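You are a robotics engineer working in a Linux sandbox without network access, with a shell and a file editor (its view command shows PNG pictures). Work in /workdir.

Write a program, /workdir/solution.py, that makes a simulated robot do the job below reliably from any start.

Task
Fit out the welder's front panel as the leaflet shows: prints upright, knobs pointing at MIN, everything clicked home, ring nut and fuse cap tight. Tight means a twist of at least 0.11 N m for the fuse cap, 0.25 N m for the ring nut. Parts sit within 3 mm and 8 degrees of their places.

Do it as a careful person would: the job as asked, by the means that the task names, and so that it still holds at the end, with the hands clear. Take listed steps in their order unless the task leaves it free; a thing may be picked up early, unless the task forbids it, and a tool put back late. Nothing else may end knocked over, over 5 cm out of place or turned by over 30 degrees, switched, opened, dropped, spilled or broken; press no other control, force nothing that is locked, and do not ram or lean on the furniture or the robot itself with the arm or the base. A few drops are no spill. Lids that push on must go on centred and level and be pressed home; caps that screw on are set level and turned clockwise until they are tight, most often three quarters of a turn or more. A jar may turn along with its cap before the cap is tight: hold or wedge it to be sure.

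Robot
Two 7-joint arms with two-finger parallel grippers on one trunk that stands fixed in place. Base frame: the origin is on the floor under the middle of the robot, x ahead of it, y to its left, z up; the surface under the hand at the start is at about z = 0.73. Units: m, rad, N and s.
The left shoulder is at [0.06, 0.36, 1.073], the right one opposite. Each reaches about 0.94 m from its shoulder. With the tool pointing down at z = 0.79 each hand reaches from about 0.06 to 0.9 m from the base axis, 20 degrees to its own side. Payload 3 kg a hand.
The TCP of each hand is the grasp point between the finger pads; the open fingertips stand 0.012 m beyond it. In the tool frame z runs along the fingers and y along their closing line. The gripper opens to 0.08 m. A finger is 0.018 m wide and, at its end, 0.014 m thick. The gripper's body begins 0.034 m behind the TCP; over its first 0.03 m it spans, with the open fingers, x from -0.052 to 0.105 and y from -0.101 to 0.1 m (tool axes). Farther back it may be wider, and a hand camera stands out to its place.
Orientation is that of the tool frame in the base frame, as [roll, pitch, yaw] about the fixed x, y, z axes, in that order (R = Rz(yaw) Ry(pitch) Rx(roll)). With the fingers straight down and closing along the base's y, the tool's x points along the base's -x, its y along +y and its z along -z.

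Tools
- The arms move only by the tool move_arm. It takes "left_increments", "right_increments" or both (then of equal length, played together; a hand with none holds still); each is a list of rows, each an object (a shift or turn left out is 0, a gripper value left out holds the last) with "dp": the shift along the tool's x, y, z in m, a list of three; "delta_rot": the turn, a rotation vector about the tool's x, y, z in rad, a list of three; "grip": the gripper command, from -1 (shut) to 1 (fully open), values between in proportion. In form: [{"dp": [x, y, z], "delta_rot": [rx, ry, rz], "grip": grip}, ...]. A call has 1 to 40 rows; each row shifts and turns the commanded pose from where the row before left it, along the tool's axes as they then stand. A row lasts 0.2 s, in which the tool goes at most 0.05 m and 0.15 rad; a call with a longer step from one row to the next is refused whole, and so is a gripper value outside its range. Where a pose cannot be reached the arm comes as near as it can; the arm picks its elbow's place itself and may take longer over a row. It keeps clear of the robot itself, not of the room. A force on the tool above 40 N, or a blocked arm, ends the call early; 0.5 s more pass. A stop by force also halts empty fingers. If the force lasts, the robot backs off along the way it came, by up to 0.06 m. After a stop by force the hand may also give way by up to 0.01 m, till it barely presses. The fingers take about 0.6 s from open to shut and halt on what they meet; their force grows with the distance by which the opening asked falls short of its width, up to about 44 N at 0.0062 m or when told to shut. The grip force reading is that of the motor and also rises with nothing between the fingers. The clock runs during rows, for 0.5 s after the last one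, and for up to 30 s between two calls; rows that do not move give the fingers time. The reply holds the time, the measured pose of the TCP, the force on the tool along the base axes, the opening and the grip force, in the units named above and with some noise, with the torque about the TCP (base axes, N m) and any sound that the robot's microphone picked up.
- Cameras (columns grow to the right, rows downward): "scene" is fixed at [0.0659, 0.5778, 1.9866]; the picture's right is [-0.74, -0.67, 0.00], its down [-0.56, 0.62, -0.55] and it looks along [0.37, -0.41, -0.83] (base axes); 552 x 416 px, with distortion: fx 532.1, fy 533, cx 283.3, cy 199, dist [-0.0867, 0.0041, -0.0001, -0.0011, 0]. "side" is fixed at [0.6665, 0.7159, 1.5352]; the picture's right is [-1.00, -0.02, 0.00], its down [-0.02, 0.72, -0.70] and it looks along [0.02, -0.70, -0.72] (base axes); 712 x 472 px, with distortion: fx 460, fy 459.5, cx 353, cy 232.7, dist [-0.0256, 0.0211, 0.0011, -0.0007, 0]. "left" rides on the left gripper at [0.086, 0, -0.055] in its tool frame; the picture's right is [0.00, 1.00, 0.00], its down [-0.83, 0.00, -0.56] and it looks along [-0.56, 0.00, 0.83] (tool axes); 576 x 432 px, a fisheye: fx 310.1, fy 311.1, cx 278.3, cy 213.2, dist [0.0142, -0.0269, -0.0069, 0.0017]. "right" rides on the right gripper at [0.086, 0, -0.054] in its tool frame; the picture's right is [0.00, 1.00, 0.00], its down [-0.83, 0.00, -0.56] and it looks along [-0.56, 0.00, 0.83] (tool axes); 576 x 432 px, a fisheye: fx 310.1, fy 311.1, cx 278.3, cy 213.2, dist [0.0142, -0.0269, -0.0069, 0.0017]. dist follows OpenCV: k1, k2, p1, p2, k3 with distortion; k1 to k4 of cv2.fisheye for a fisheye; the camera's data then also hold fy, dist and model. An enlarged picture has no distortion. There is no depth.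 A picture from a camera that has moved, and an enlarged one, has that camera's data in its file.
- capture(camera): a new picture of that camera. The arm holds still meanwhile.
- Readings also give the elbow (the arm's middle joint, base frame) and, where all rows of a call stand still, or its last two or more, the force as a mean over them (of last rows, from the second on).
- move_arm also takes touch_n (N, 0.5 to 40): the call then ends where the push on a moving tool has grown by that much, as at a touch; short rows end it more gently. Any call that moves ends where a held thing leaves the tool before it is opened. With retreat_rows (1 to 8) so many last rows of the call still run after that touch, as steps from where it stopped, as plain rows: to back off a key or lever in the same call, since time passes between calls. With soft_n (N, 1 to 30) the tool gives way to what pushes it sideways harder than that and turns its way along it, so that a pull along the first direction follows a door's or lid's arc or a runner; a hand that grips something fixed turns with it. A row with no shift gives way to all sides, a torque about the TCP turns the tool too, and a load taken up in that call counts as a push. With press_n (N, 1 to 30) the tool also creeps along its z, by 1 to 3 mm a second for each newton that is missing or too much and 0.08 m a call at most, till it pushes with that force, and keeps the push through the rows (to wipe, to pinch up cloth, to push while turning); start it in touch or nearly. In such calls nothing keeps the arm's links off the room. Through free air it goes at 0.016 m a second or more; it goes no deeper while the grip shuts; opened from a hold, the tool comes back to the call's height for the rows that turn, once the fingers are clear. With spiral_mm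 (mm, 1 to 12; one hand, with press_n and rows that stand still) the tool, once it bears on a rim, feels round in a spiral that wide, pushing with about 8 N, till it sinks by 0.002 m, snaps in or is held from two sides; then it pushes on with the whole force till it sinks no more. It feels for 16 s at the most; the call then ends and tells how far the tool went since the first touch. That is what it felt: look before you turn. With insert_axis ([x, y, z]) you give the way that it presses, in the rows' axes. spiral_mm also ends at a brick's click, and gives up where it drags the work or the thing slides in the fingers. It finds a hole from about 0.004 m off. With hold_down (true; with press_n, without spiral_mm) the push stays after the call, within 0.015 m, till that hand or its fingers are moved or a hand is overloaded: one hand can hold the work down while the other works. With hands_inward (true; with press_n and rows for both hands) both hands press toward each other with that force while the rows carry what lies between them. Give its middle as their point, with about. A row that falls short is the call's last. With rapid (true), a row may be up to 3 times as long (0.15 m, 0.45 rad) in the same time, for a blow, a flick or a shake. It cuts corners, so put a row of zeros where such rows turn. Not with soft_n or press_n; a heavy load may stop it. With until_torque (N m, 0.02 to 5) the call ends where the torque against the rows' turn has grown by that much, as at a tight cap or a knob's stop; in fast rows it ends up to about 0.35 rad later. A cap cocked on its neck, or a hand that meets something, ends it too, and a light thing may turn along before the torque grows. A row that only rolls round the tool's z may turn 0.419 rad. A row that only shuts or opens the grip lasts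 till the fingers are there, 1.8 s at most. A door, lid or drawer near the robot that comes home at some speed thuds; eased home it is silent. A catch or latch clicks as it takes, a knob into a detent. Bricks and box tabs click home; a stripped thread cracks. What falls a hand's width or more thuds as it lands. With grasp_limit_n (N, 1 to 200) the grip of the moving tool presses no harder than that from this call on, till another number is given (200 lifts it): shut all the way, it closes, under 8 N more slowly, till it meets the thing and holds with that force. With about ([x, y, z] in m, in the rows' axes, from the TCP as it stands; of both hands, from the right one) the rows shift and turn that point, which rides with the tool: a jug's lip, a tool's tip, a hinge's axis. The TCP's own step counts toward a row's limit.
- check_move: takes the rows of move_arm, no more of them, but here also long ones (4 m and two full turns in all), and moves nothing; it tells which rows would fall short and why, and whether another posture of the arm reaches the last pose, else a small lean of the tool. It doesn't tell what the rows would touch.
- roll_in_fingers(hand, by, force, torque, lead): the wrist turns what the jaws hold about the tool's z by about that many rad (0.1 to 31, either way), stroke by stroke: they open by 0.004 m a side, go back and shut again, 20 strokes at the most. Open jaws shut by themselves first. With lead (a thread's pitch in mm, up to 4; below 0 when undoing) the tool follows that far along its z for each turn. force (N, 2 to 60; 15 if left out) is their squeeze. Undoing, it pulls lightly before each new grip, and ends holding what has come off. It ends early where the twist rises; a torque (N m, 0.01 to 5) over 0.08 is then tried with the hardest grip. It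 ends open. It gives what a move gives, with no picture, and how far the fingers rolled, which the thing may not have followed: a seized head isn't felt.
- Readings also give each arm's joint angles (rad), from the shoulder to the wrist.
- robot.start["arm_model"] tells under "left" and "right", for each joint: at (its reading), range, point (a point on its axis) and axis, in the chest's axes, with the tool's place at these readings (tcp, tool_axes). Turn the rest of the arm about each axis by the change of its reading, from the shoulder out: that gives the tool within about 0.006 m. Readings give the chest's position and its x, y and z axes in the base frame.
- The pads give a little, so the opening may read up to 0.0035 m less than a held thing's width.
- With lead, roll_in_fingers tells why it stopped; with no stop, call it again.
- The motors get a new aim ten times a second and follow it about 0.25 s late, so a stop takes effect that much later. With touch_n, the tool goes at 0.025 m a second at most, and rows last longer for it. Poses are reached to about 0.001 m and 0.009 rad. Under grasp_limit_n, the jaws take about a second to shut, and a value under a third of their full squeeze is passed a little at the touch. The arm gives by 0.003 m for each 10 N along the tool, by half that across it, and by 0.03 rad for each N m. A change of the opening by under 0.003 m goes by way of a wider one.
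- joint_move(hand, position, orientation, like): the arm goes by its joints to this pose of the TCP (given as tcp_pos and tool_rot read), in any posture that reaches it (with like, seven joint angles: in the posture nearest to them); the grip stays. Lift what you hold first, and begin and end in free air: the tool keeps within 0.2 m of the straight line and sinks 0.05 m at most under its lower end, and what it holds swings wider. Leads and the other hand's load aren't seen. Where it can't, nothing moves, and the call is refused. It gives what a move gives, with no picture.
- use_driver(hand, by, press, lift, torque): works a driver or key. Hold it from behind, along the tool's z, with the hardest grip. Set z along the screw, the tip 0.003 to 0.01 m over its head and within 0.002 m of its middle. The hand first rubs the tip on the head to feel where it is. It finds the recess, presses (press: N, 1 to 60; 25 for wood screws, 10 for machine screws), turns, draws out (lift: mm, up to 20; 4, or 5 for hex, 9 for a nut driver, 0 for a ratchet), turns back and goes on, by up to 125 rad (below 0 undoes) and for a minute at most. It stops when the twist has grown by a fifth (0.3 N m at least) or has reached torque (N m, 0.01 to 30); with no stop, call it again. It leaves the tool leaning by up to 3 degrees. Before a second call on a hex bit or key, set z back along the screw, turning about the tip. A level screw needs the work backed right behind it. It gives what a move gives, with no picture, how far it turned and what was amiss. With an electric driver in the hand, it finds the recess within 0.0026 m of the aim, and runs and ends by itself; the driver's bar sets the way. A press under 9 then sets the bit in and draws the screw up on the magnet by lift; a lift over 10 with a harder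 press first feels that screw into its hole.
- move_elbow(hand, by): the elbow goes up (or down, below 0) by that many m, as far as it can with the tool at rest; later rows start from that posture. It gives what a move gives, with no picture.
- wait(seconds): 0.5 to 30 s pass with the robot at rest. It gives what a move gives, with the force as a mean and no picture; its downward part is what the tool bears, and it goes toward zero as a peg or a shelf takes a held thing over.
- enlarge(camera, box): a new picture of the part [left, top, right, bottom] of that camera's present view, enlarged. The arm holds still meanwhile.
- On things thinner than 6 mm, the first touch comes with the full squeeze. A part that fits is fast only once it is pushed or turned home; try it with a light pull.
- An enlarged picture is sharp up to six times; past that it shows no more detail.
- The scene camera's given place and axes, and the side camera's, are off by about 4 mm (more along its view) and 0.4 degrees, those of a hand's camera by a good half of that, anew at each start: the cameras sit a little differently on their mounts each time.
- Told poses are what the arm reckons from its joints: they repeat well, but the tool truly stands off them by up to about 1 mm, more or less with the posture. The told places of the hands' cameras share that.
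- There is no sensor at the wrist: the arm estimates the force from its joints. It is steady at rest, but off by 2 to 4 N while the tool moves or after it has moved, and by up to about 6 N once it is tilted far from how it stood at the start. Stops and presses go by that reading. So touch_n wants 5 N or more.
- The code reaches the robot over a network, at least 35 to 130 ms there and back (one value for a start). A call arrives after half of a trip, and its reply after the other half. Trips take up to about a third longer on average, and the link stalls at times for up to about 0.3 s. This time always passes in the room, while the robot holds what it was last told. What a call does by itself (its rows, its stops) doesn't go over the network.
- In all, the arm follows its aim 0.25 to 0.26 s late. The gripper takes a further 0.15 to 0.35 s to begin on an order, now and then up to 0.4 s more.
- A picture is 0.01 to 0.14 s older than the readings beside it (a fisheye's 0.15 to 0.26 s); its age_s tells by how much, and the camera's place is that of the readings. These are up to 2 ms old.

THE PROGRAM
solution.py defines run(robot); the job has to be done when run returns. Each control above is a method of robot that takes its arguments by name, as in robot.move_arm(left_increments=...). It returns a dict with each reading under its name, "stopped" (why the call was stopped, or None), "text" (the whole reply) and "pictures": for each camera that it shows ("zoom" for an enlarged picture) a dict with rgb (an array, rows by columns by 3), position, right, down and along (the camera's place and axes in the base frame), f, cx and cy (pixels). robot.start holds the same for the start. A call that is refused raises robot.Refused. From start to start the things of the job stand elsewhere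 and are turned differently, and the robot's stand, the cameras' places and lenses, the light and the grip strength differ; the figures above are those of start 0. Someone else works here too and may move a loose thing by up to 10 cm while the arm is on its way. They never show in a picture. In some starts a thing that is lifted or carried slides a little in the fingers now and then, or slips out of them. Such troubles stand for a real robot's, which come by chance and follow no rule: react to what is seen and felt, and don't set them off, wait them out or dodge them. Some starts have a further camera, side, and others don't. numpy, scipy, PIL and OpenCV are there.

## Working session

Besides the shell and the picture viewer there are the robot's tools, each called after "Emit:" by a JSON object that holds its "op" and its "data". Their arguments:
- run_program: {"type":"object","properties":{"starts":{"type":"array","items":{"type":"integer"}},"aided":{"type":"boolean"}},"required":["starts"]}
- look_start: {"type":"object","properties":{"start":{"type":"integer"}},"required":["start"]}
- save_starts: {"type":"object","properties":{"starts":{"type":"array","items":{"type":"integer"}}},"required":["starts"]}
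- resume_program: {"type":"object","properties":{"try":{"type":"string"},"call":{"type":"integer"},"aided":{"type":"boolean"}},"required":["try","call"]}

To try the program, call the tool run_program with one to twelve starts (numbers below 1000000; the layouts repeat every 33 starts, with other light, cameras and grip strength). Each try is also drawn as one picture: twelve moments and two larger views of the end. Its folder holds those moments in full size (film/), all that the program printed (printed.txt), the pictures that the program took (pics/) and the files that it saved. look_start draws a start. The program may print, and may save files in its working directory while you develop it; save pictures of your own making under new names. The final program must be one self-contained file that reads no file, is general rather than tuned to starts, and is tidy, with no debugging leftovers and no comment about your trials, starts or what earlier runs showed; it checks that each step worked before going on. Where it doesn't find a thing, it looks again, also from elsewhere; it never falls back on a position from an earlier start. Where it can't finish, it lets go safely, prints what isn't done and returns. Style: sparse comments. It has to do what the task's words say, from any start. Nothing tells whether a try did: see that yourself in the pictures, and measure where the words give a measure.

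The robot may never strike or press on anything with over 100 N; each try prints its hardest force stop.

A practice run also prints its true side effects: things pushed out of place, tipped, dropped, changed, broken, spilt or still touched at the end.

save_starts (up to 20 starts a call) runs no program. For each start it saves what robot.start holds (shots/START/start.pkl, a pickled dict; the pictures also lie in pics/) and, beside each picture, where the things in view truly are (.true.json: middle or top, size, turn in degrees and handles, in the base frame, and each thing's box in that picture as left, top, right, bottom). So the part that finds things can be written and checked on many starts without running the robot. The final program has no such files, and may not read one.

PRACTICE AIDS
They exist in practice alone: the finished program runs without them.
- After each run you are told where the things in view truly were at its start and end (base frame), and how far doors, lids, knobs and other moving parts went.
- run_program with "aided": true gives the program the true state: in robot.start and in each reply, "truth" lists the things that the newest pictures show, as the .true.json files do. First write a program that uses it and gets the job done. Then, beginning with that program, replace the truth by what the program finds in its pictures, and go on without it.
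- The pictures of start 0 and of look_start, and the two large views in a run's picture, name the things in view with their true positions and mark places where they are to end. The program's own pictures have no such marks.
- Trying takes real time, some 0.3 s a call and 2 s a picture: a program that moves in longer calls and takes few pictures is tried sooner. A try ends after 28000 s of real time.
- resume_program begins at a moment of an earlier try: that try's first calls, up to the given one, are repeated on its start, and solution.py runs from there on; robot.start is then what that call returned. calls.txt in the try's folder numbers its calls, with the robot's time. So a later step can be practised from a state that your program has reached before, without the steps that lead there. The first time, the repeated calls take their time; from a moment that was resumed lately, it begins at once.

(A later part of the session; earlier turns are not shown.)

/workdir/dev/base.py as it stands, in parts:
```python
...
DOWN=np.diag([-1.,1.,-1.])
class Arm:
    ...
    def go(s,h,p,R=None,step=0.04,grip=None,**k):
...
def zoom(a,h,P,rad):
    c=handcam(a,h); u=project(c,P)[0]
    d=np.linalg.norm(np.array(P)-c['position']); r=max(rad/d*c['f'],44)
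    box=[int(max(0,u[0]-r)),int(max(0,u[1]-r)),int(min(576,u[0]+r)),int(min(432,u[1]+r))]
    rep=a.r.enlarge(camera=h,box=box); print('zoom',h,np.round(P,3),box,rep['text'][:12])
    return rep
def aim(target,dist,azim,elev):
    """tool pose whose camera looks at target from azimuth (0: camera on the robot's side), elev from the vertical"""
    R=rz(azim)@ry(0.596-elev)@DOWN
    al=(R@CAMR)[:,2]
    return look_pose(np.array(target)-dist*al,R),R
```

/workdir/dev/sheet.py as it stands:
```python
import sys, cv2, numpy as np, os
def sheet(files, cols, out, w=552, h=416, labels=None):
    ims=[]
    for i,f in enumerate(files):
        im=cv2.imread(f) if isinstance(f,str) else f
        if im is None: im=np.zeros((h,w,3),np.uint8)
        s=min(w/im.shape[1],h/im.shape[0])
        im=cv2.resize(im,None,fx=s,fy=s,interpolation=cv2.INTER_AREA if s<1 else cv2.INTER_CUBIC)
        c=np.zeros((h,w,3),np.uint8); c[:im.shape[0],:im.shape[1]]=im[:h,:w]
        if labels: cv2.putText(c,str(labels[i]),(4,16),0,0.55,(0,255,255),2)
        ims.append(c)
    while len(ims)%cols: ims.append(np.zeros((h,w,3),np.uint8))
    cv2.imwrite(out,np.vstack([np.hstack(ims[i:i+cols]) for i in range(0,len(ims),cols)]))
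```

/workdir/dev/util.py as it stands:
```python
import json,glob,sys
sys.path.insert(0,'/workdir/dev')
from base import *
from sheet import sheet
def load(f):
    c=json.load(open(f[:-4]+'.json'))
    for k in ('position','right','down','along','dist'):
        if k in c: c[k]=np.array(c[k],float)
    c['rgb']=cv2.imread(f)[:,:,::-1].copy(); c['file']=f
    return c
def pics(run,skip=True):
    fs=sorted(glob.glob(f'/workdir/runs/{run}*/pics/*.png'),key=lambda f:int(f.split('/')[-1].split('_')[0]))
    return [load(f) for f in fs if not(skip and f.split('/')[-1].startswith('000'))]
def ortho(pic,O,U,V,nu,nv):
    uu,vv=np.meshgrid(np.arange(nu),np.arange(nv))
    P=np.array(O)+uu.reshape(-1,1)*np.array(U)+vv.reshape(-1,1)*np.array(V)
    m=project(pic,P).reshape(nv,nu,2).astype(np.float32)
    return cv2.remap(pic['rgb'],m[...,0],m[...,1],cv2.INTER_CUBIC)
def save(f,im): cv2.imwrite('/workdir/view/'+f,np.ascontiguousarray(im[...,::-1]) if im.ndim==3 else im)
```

```bash
cd /workdir; grep -E "PART" runs/007_start0/printed.txt; grep -v None runs/007_start0/printed.txt | grep ^go;  cd dev; python3 -c "
from util import *
P=pics('007'); print(len(P))
ims=[p['rgb'][::-1,::-1,::-1].copy() for p in P]
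sheet(ims[:25],5,'../view/a.png',w=400,h=400)
sheet(ims[25:],5,'../view/b.png',w=400,h=400)
"
```

```text
PART volt meter 0.0 34.0 [-0.2, 0.5, 0.1]
PART gas rocker 0.0236 43.5 [0.2, -0.3, 0.6]
PART voltage knob 0.023 44.1 [0.1, -0.9, -1.0]
PART plus terminal 0.0304 44.6 [-0.7, -1.5, 0.8]
PART ready lens 0.015 44.2 [-0.8, 0.8, 1.4]
PART insulating bush 0.0374 44.6 [-1.5, -0.1, -0.4]
PART torch connector 0.0254 44.3 [-0.2, 1.0, 1.9]
PART ring nut 0.0508 43.8 [-0.9, 1.8, 1.1]
PART panel fuse 0.005 43.9 [-0.9, -0.1, 1.2]
PART fuse cap 0.0216 43.4 [-0.5, 1.4, 0.6]
go left [0.516 0.024 0.758] err mm [-0.8  0.3 23.8] rot [ 0.0024 -0.0024 -0.0015] stopped in row 3 (left hand): the force on the tool passed its limit at 40 N (the readings are from after the stop); the commanded pose is now the measured one [0.3, 0.0, 1.0] 10.9
50
```

View /workdir/view/a.png

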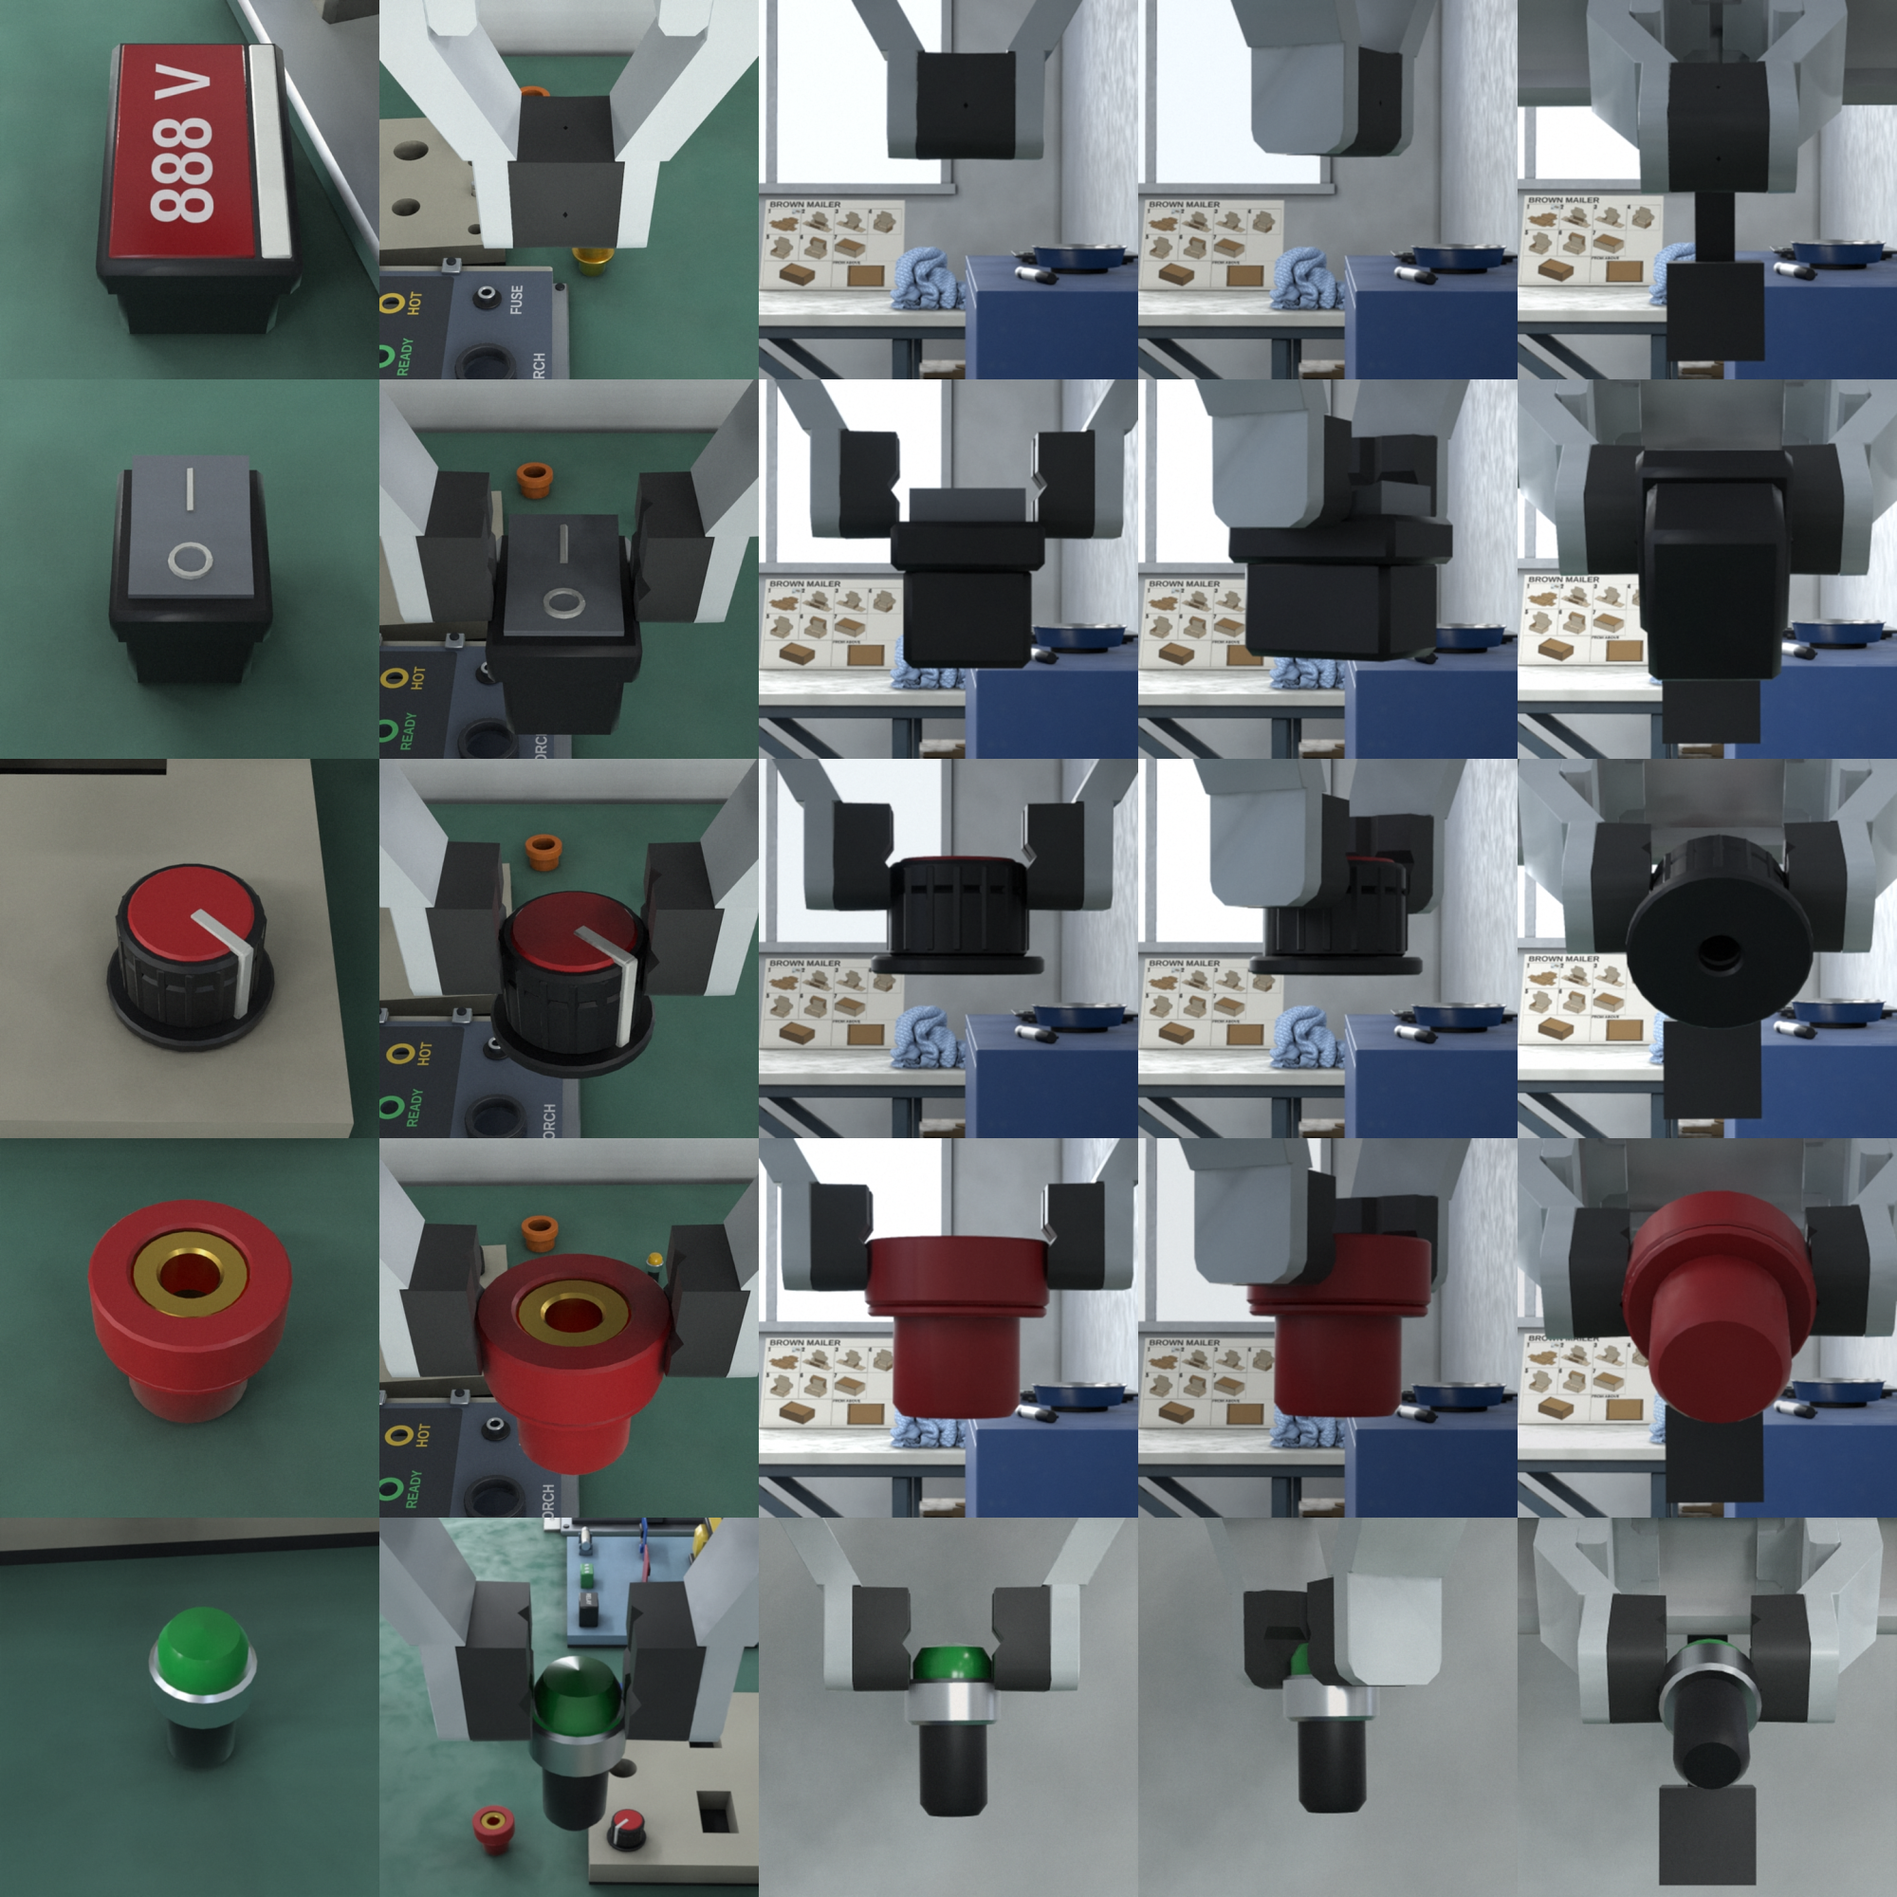

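View /workdir/view/b.png

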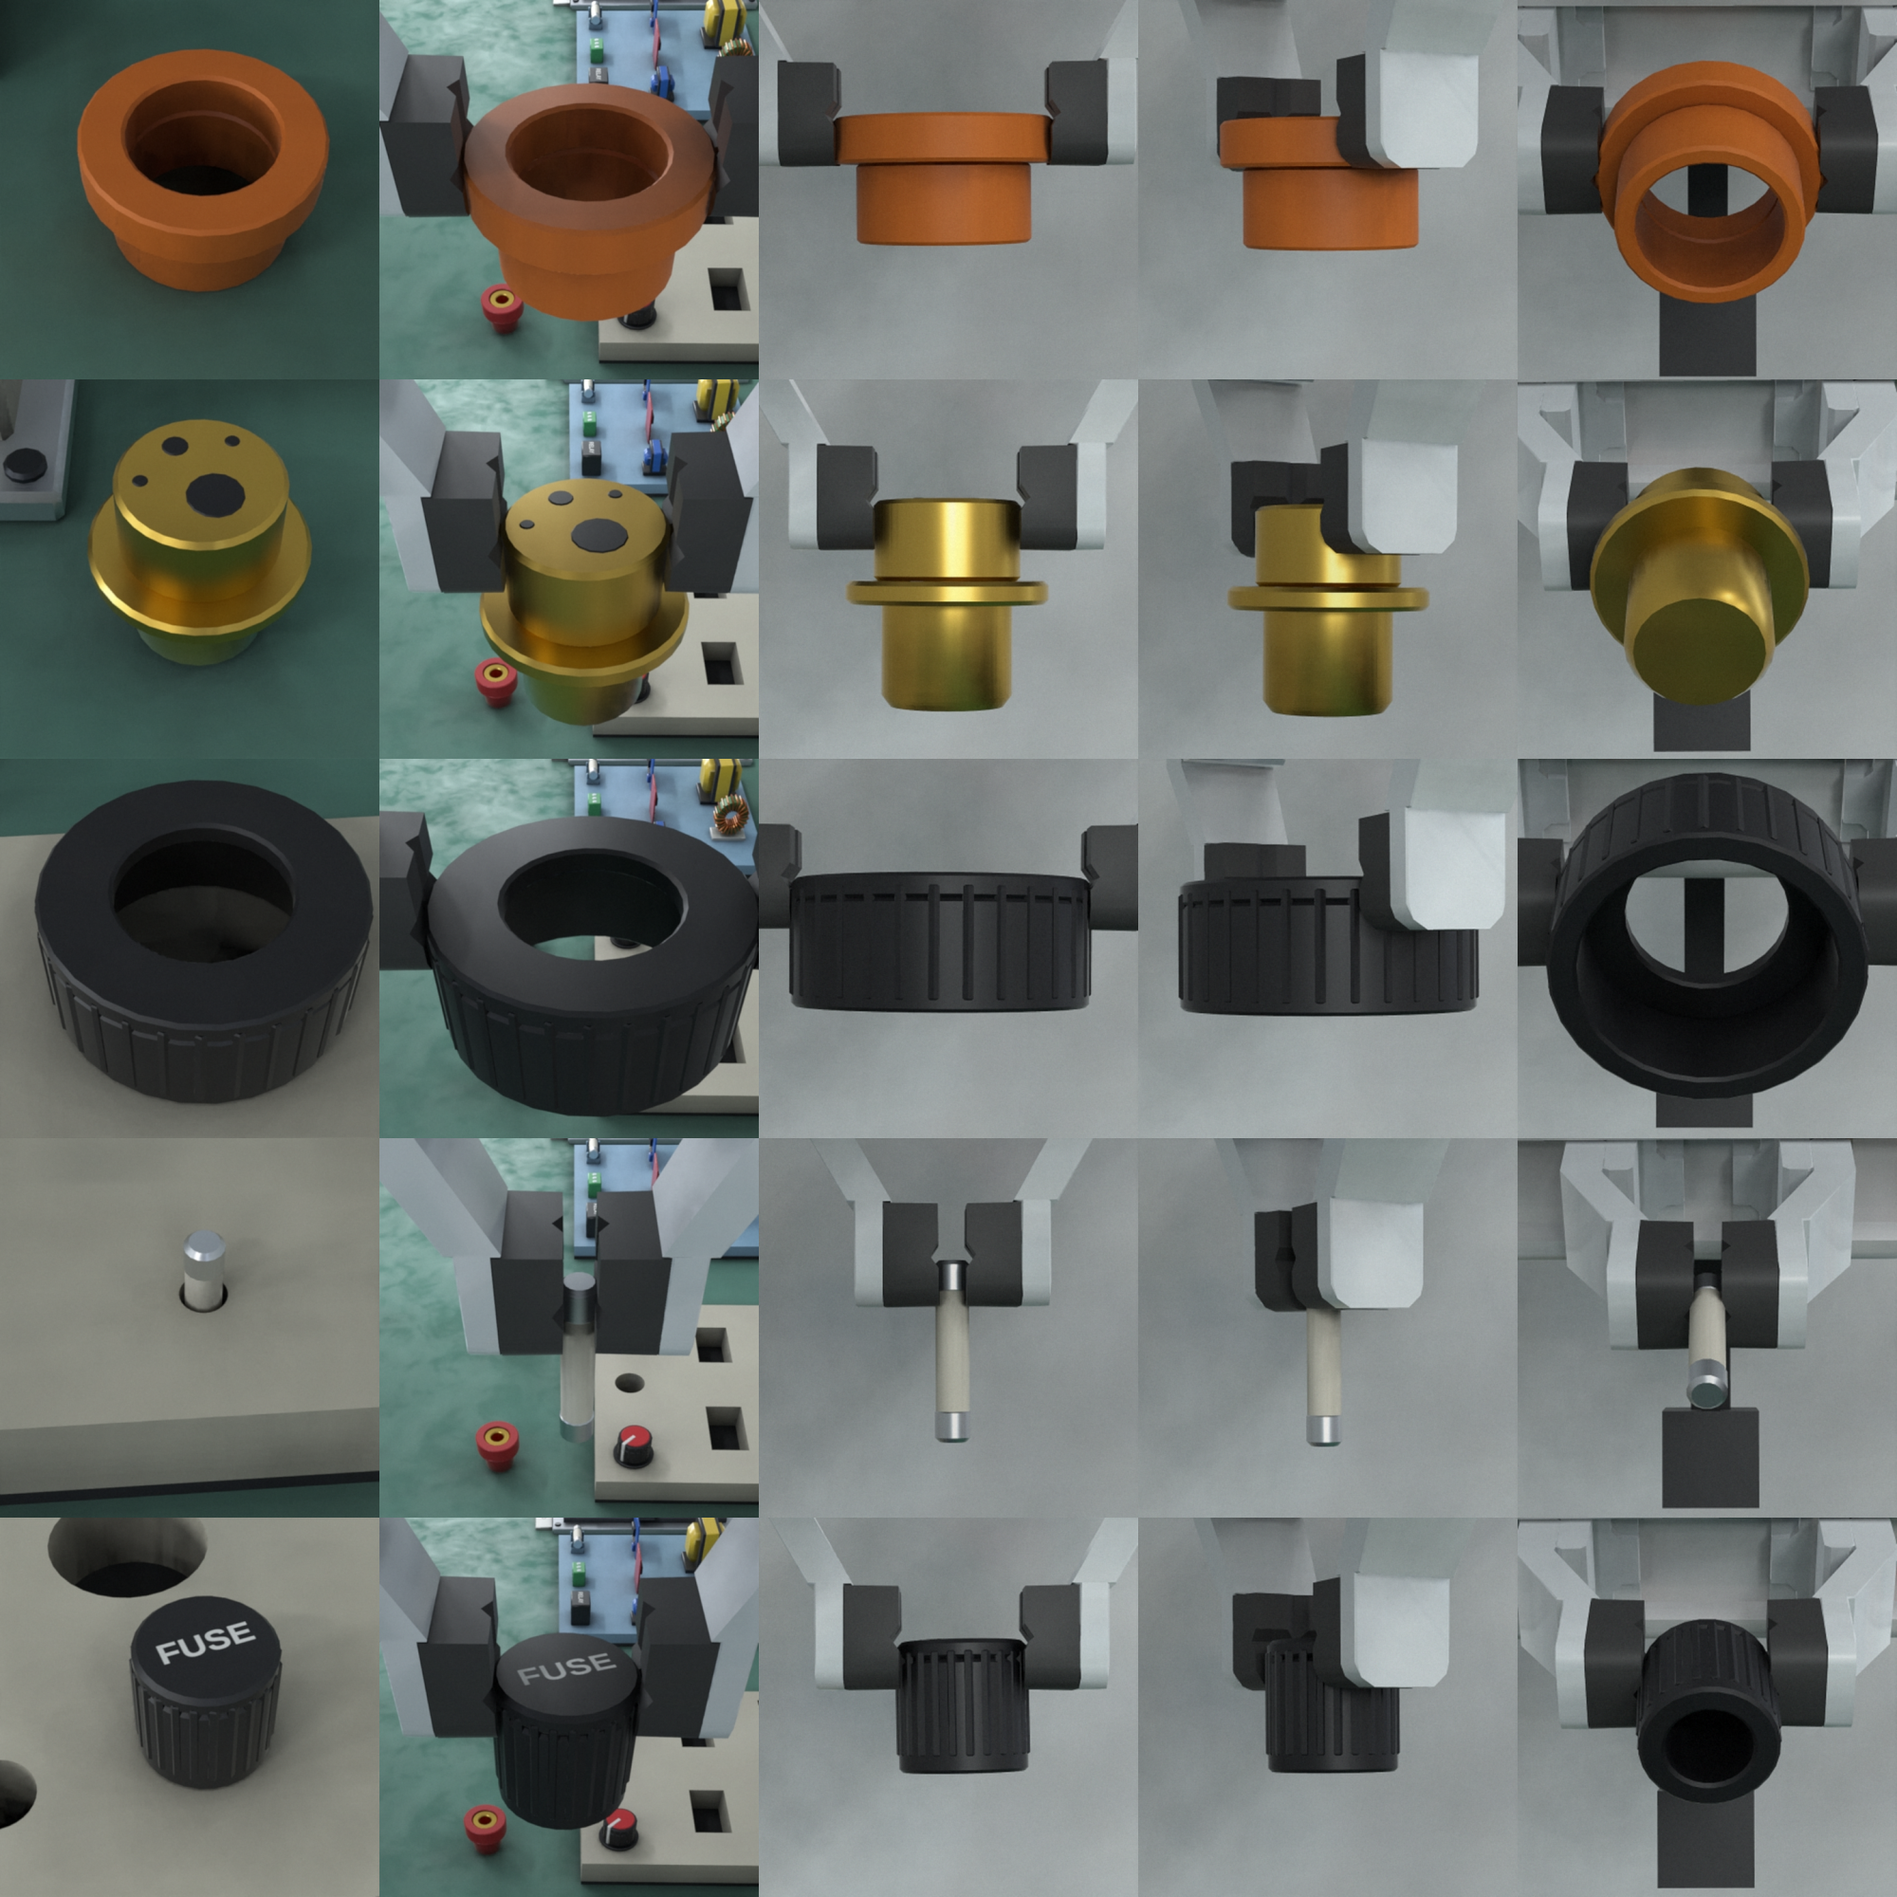

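```bash
cd /workdir/dev; cat >> util.py <<'E'
HE0={'right':np.array([1.65,-3.15,-0.39,-1.61,1.36,-2.65])/1000,'left':np.array([1.12,-0.52,-5.34,-2.14,-1.06,0.71])/1000}
def fix(p,h):
    he=HE0[h]
    C=np.stack([p['right'],p['down'],p['along']],1); u,_,vt=np.linalg.svd(C); C=u@vt
    q=dict(p); pos=p['position']+C@he[:3]; C=C@Rot.from_rotvec(he[3:]).as_matrix()
    q.update(position=pos,right=C[:,0],down=C[:,1],along=C[:,2],cx=p['cx']-0.25,cy=p['cy']-0.36); return q
def grid(im,x0,y0,res,step=5,sy=-1,sx=1):
    im=im.copy(); h,w=im.shape[:2]; ov=im.copy()
    for k in range(-200,200):
        u=int(round((k-x0)/res*sx)); v=int(round((k-y0)/res*sy))
        if 0<=u<w:
            if k%step==0: cv2.line(ov,(u,0),(u,h),(255,255,0),1); cv2.putText(im,str(k),(u+2,22),0,0.4,(255,0,255),1);cv2.putText(ov,str(k),(u+2,22),0,0.4,(255,0,255),1)
            else: cv2.line(ov,(u,0),(u,8),(255,255,0),1)
        if 0<=v<h:
            if k%step==0: cv2.line(ov,(0,v),(w,v),(255,255,0),1); cv2.putText(im,str(k),(10,v-2),0,0.4,(255,0,255),1);cv2.putText(ov,str(k),(10,v-2),0,0.4,(255,0,255),1)
            else: cv2.line(ov,(0,v),(8,v),(255,255,0),1)
    return cv2.addWeighted(im,0.6,ov,0.4,0)
def gam(im,g=0.55): return (255*(im/255.)**g).astype(np.uint8)
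E
cat > t2.py <<'E'
from util import *
P=pics('007')
names=['meter','rocker','knob','terminal','lens','bush','conn','nut','fuse','cap']
out=[]
for k,n in enumerate(names):
    if k==0: continue
    sg=1 if k<4 else -1
    p=fix(P[k*5+2],'right' if sg>0 else 'left')
    res=0.0001
    im=ortho(p,[0.55-0.03,0.08*sg,1.05+0.012],[res,0,0],[0,0,-res],600,520)
    im=gam(im)
    out.append(grid(im,-30,12,0.1)[...,::-1].copy())
    # silhouette widths
sheet(out,3,'../view/a.png',w=600,h=520,labels=names[1:])
E
python3 t2.py
```

```text
(no output)
```

View /workdir/view/a.png

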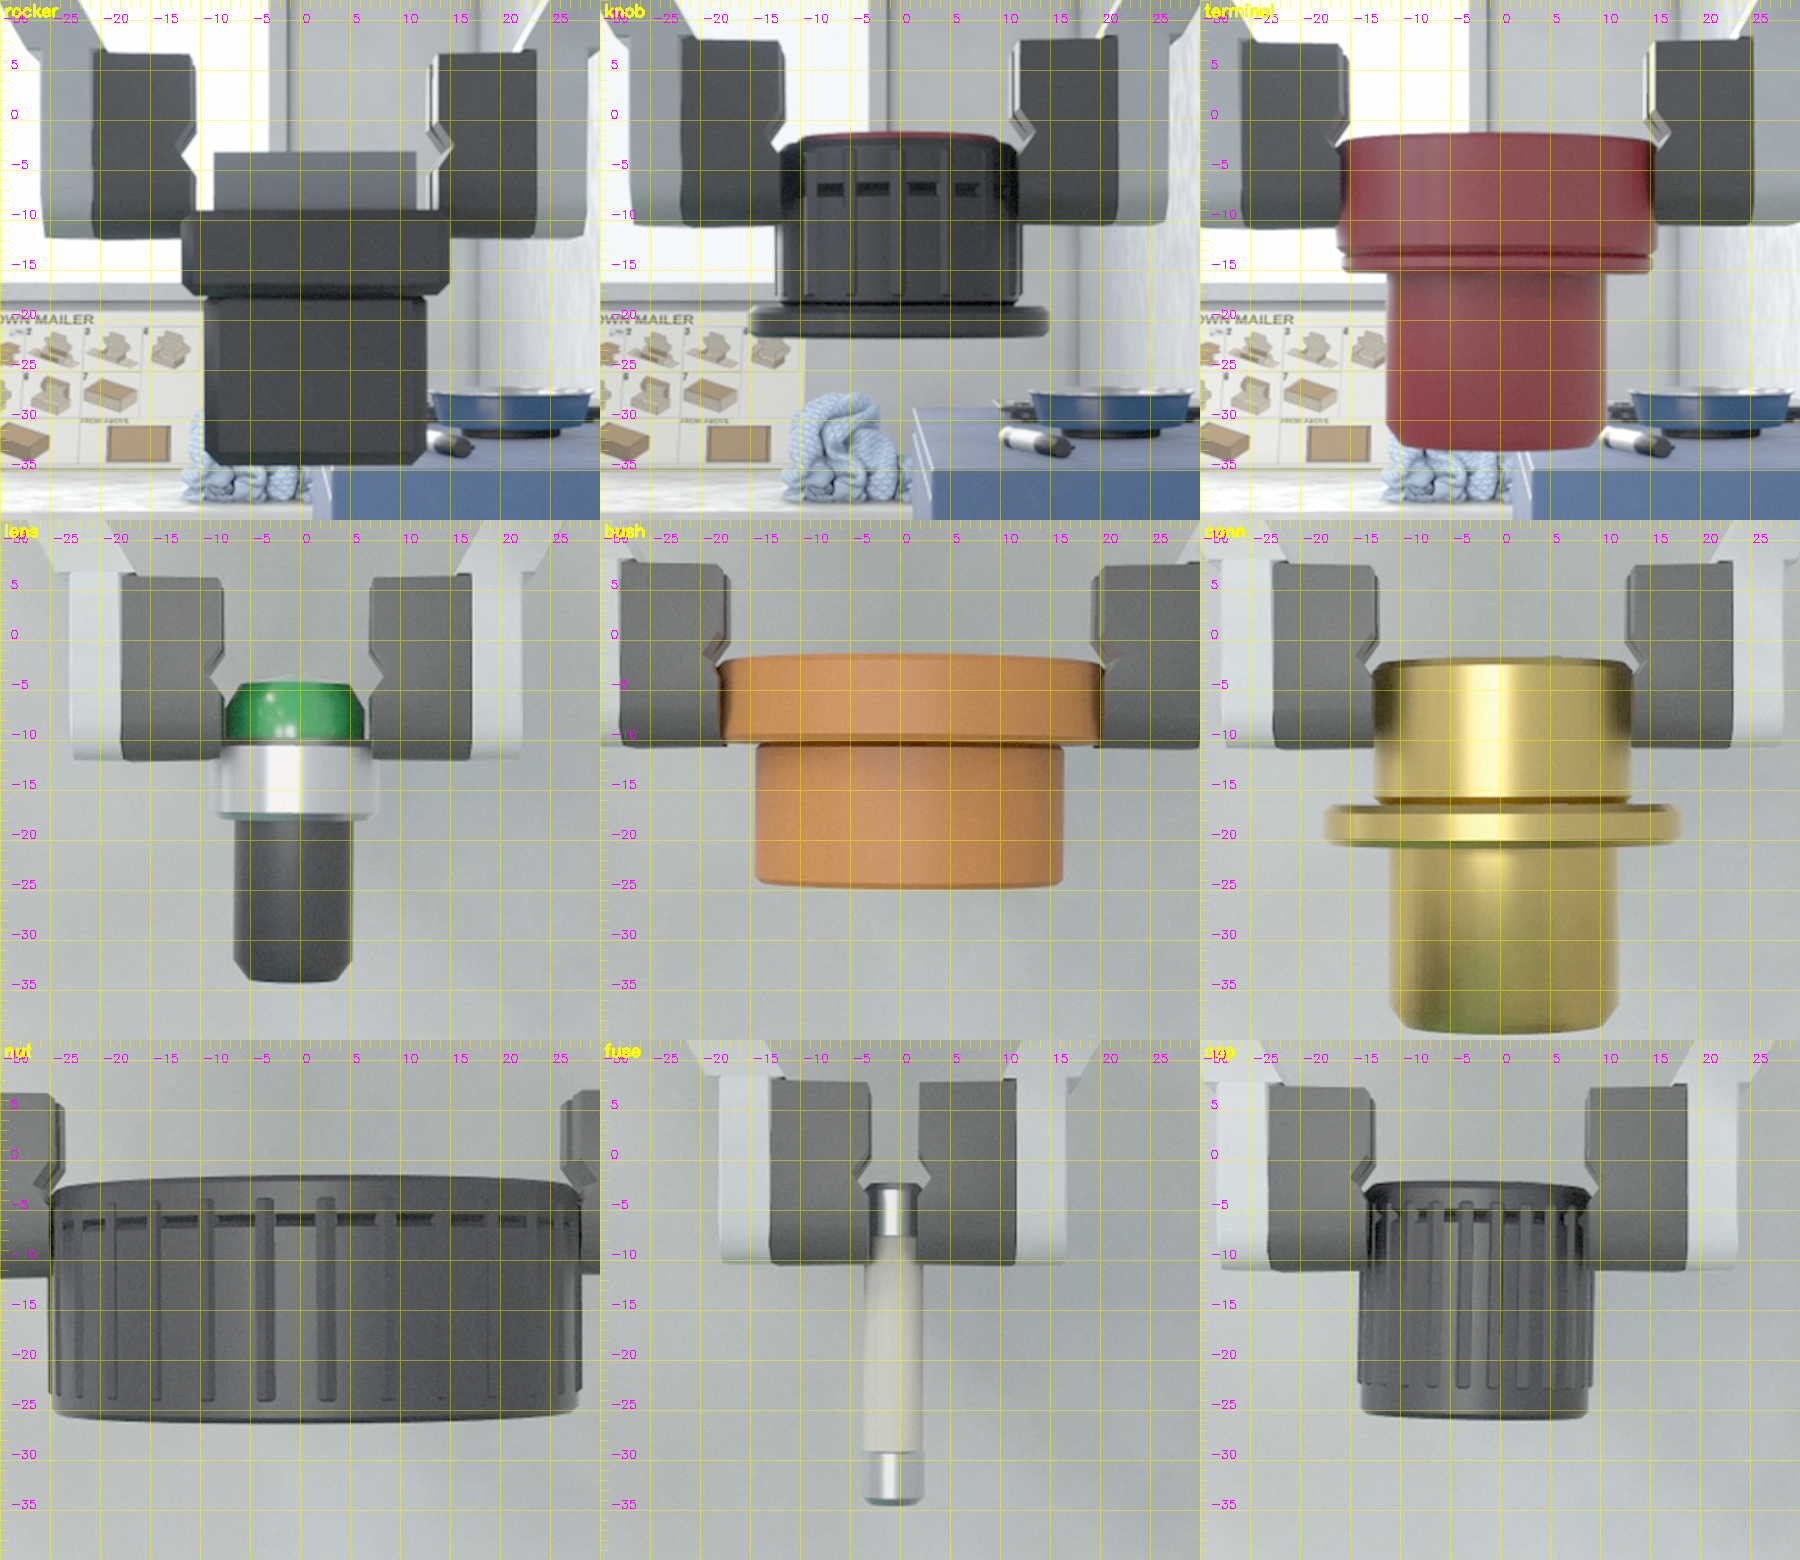

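```bash
cd /workdir; ls runs
cat dev/base.py > solution.py; cat >> solution.py <<'E'
def run(robot):
    a=Arm(robot)
    T={t['name']:t for t in robot.start['truth']}
    a.go('left',[0.45,0.35,1.0],DOWN); a.go('right',[0.45,-0.35,1.0],DOWN)
    for n,t in T.items():
        if t['tilt']>1:
            c=np.array(t['centre']); h='left' if c[1]>-0.1 else 'right'; sg=1 if h=='left' else -1
            print('ODD',t)
            far=c[0]>0.74
            views=[(0,0.35,0.25),(-sg*1.2,0.45,0.22)] if far else [(0,0.45,0.2),(-sg*1.57,0.3,0.2)]
            for az,el,d in views:
                p,R=aim(c,d,az,el); a.go(h,p+[0,0,0.05],R); a.go(h,p,R); zoom(a,h,c,0.045); a.go(h,p+[0,0,0.05],R)
            a.go(h,[0.45,0.35*sg,1.0],DOWN)
E
```

```text
003_start2
004_start0
005_start0
006_start0
007_start0
```

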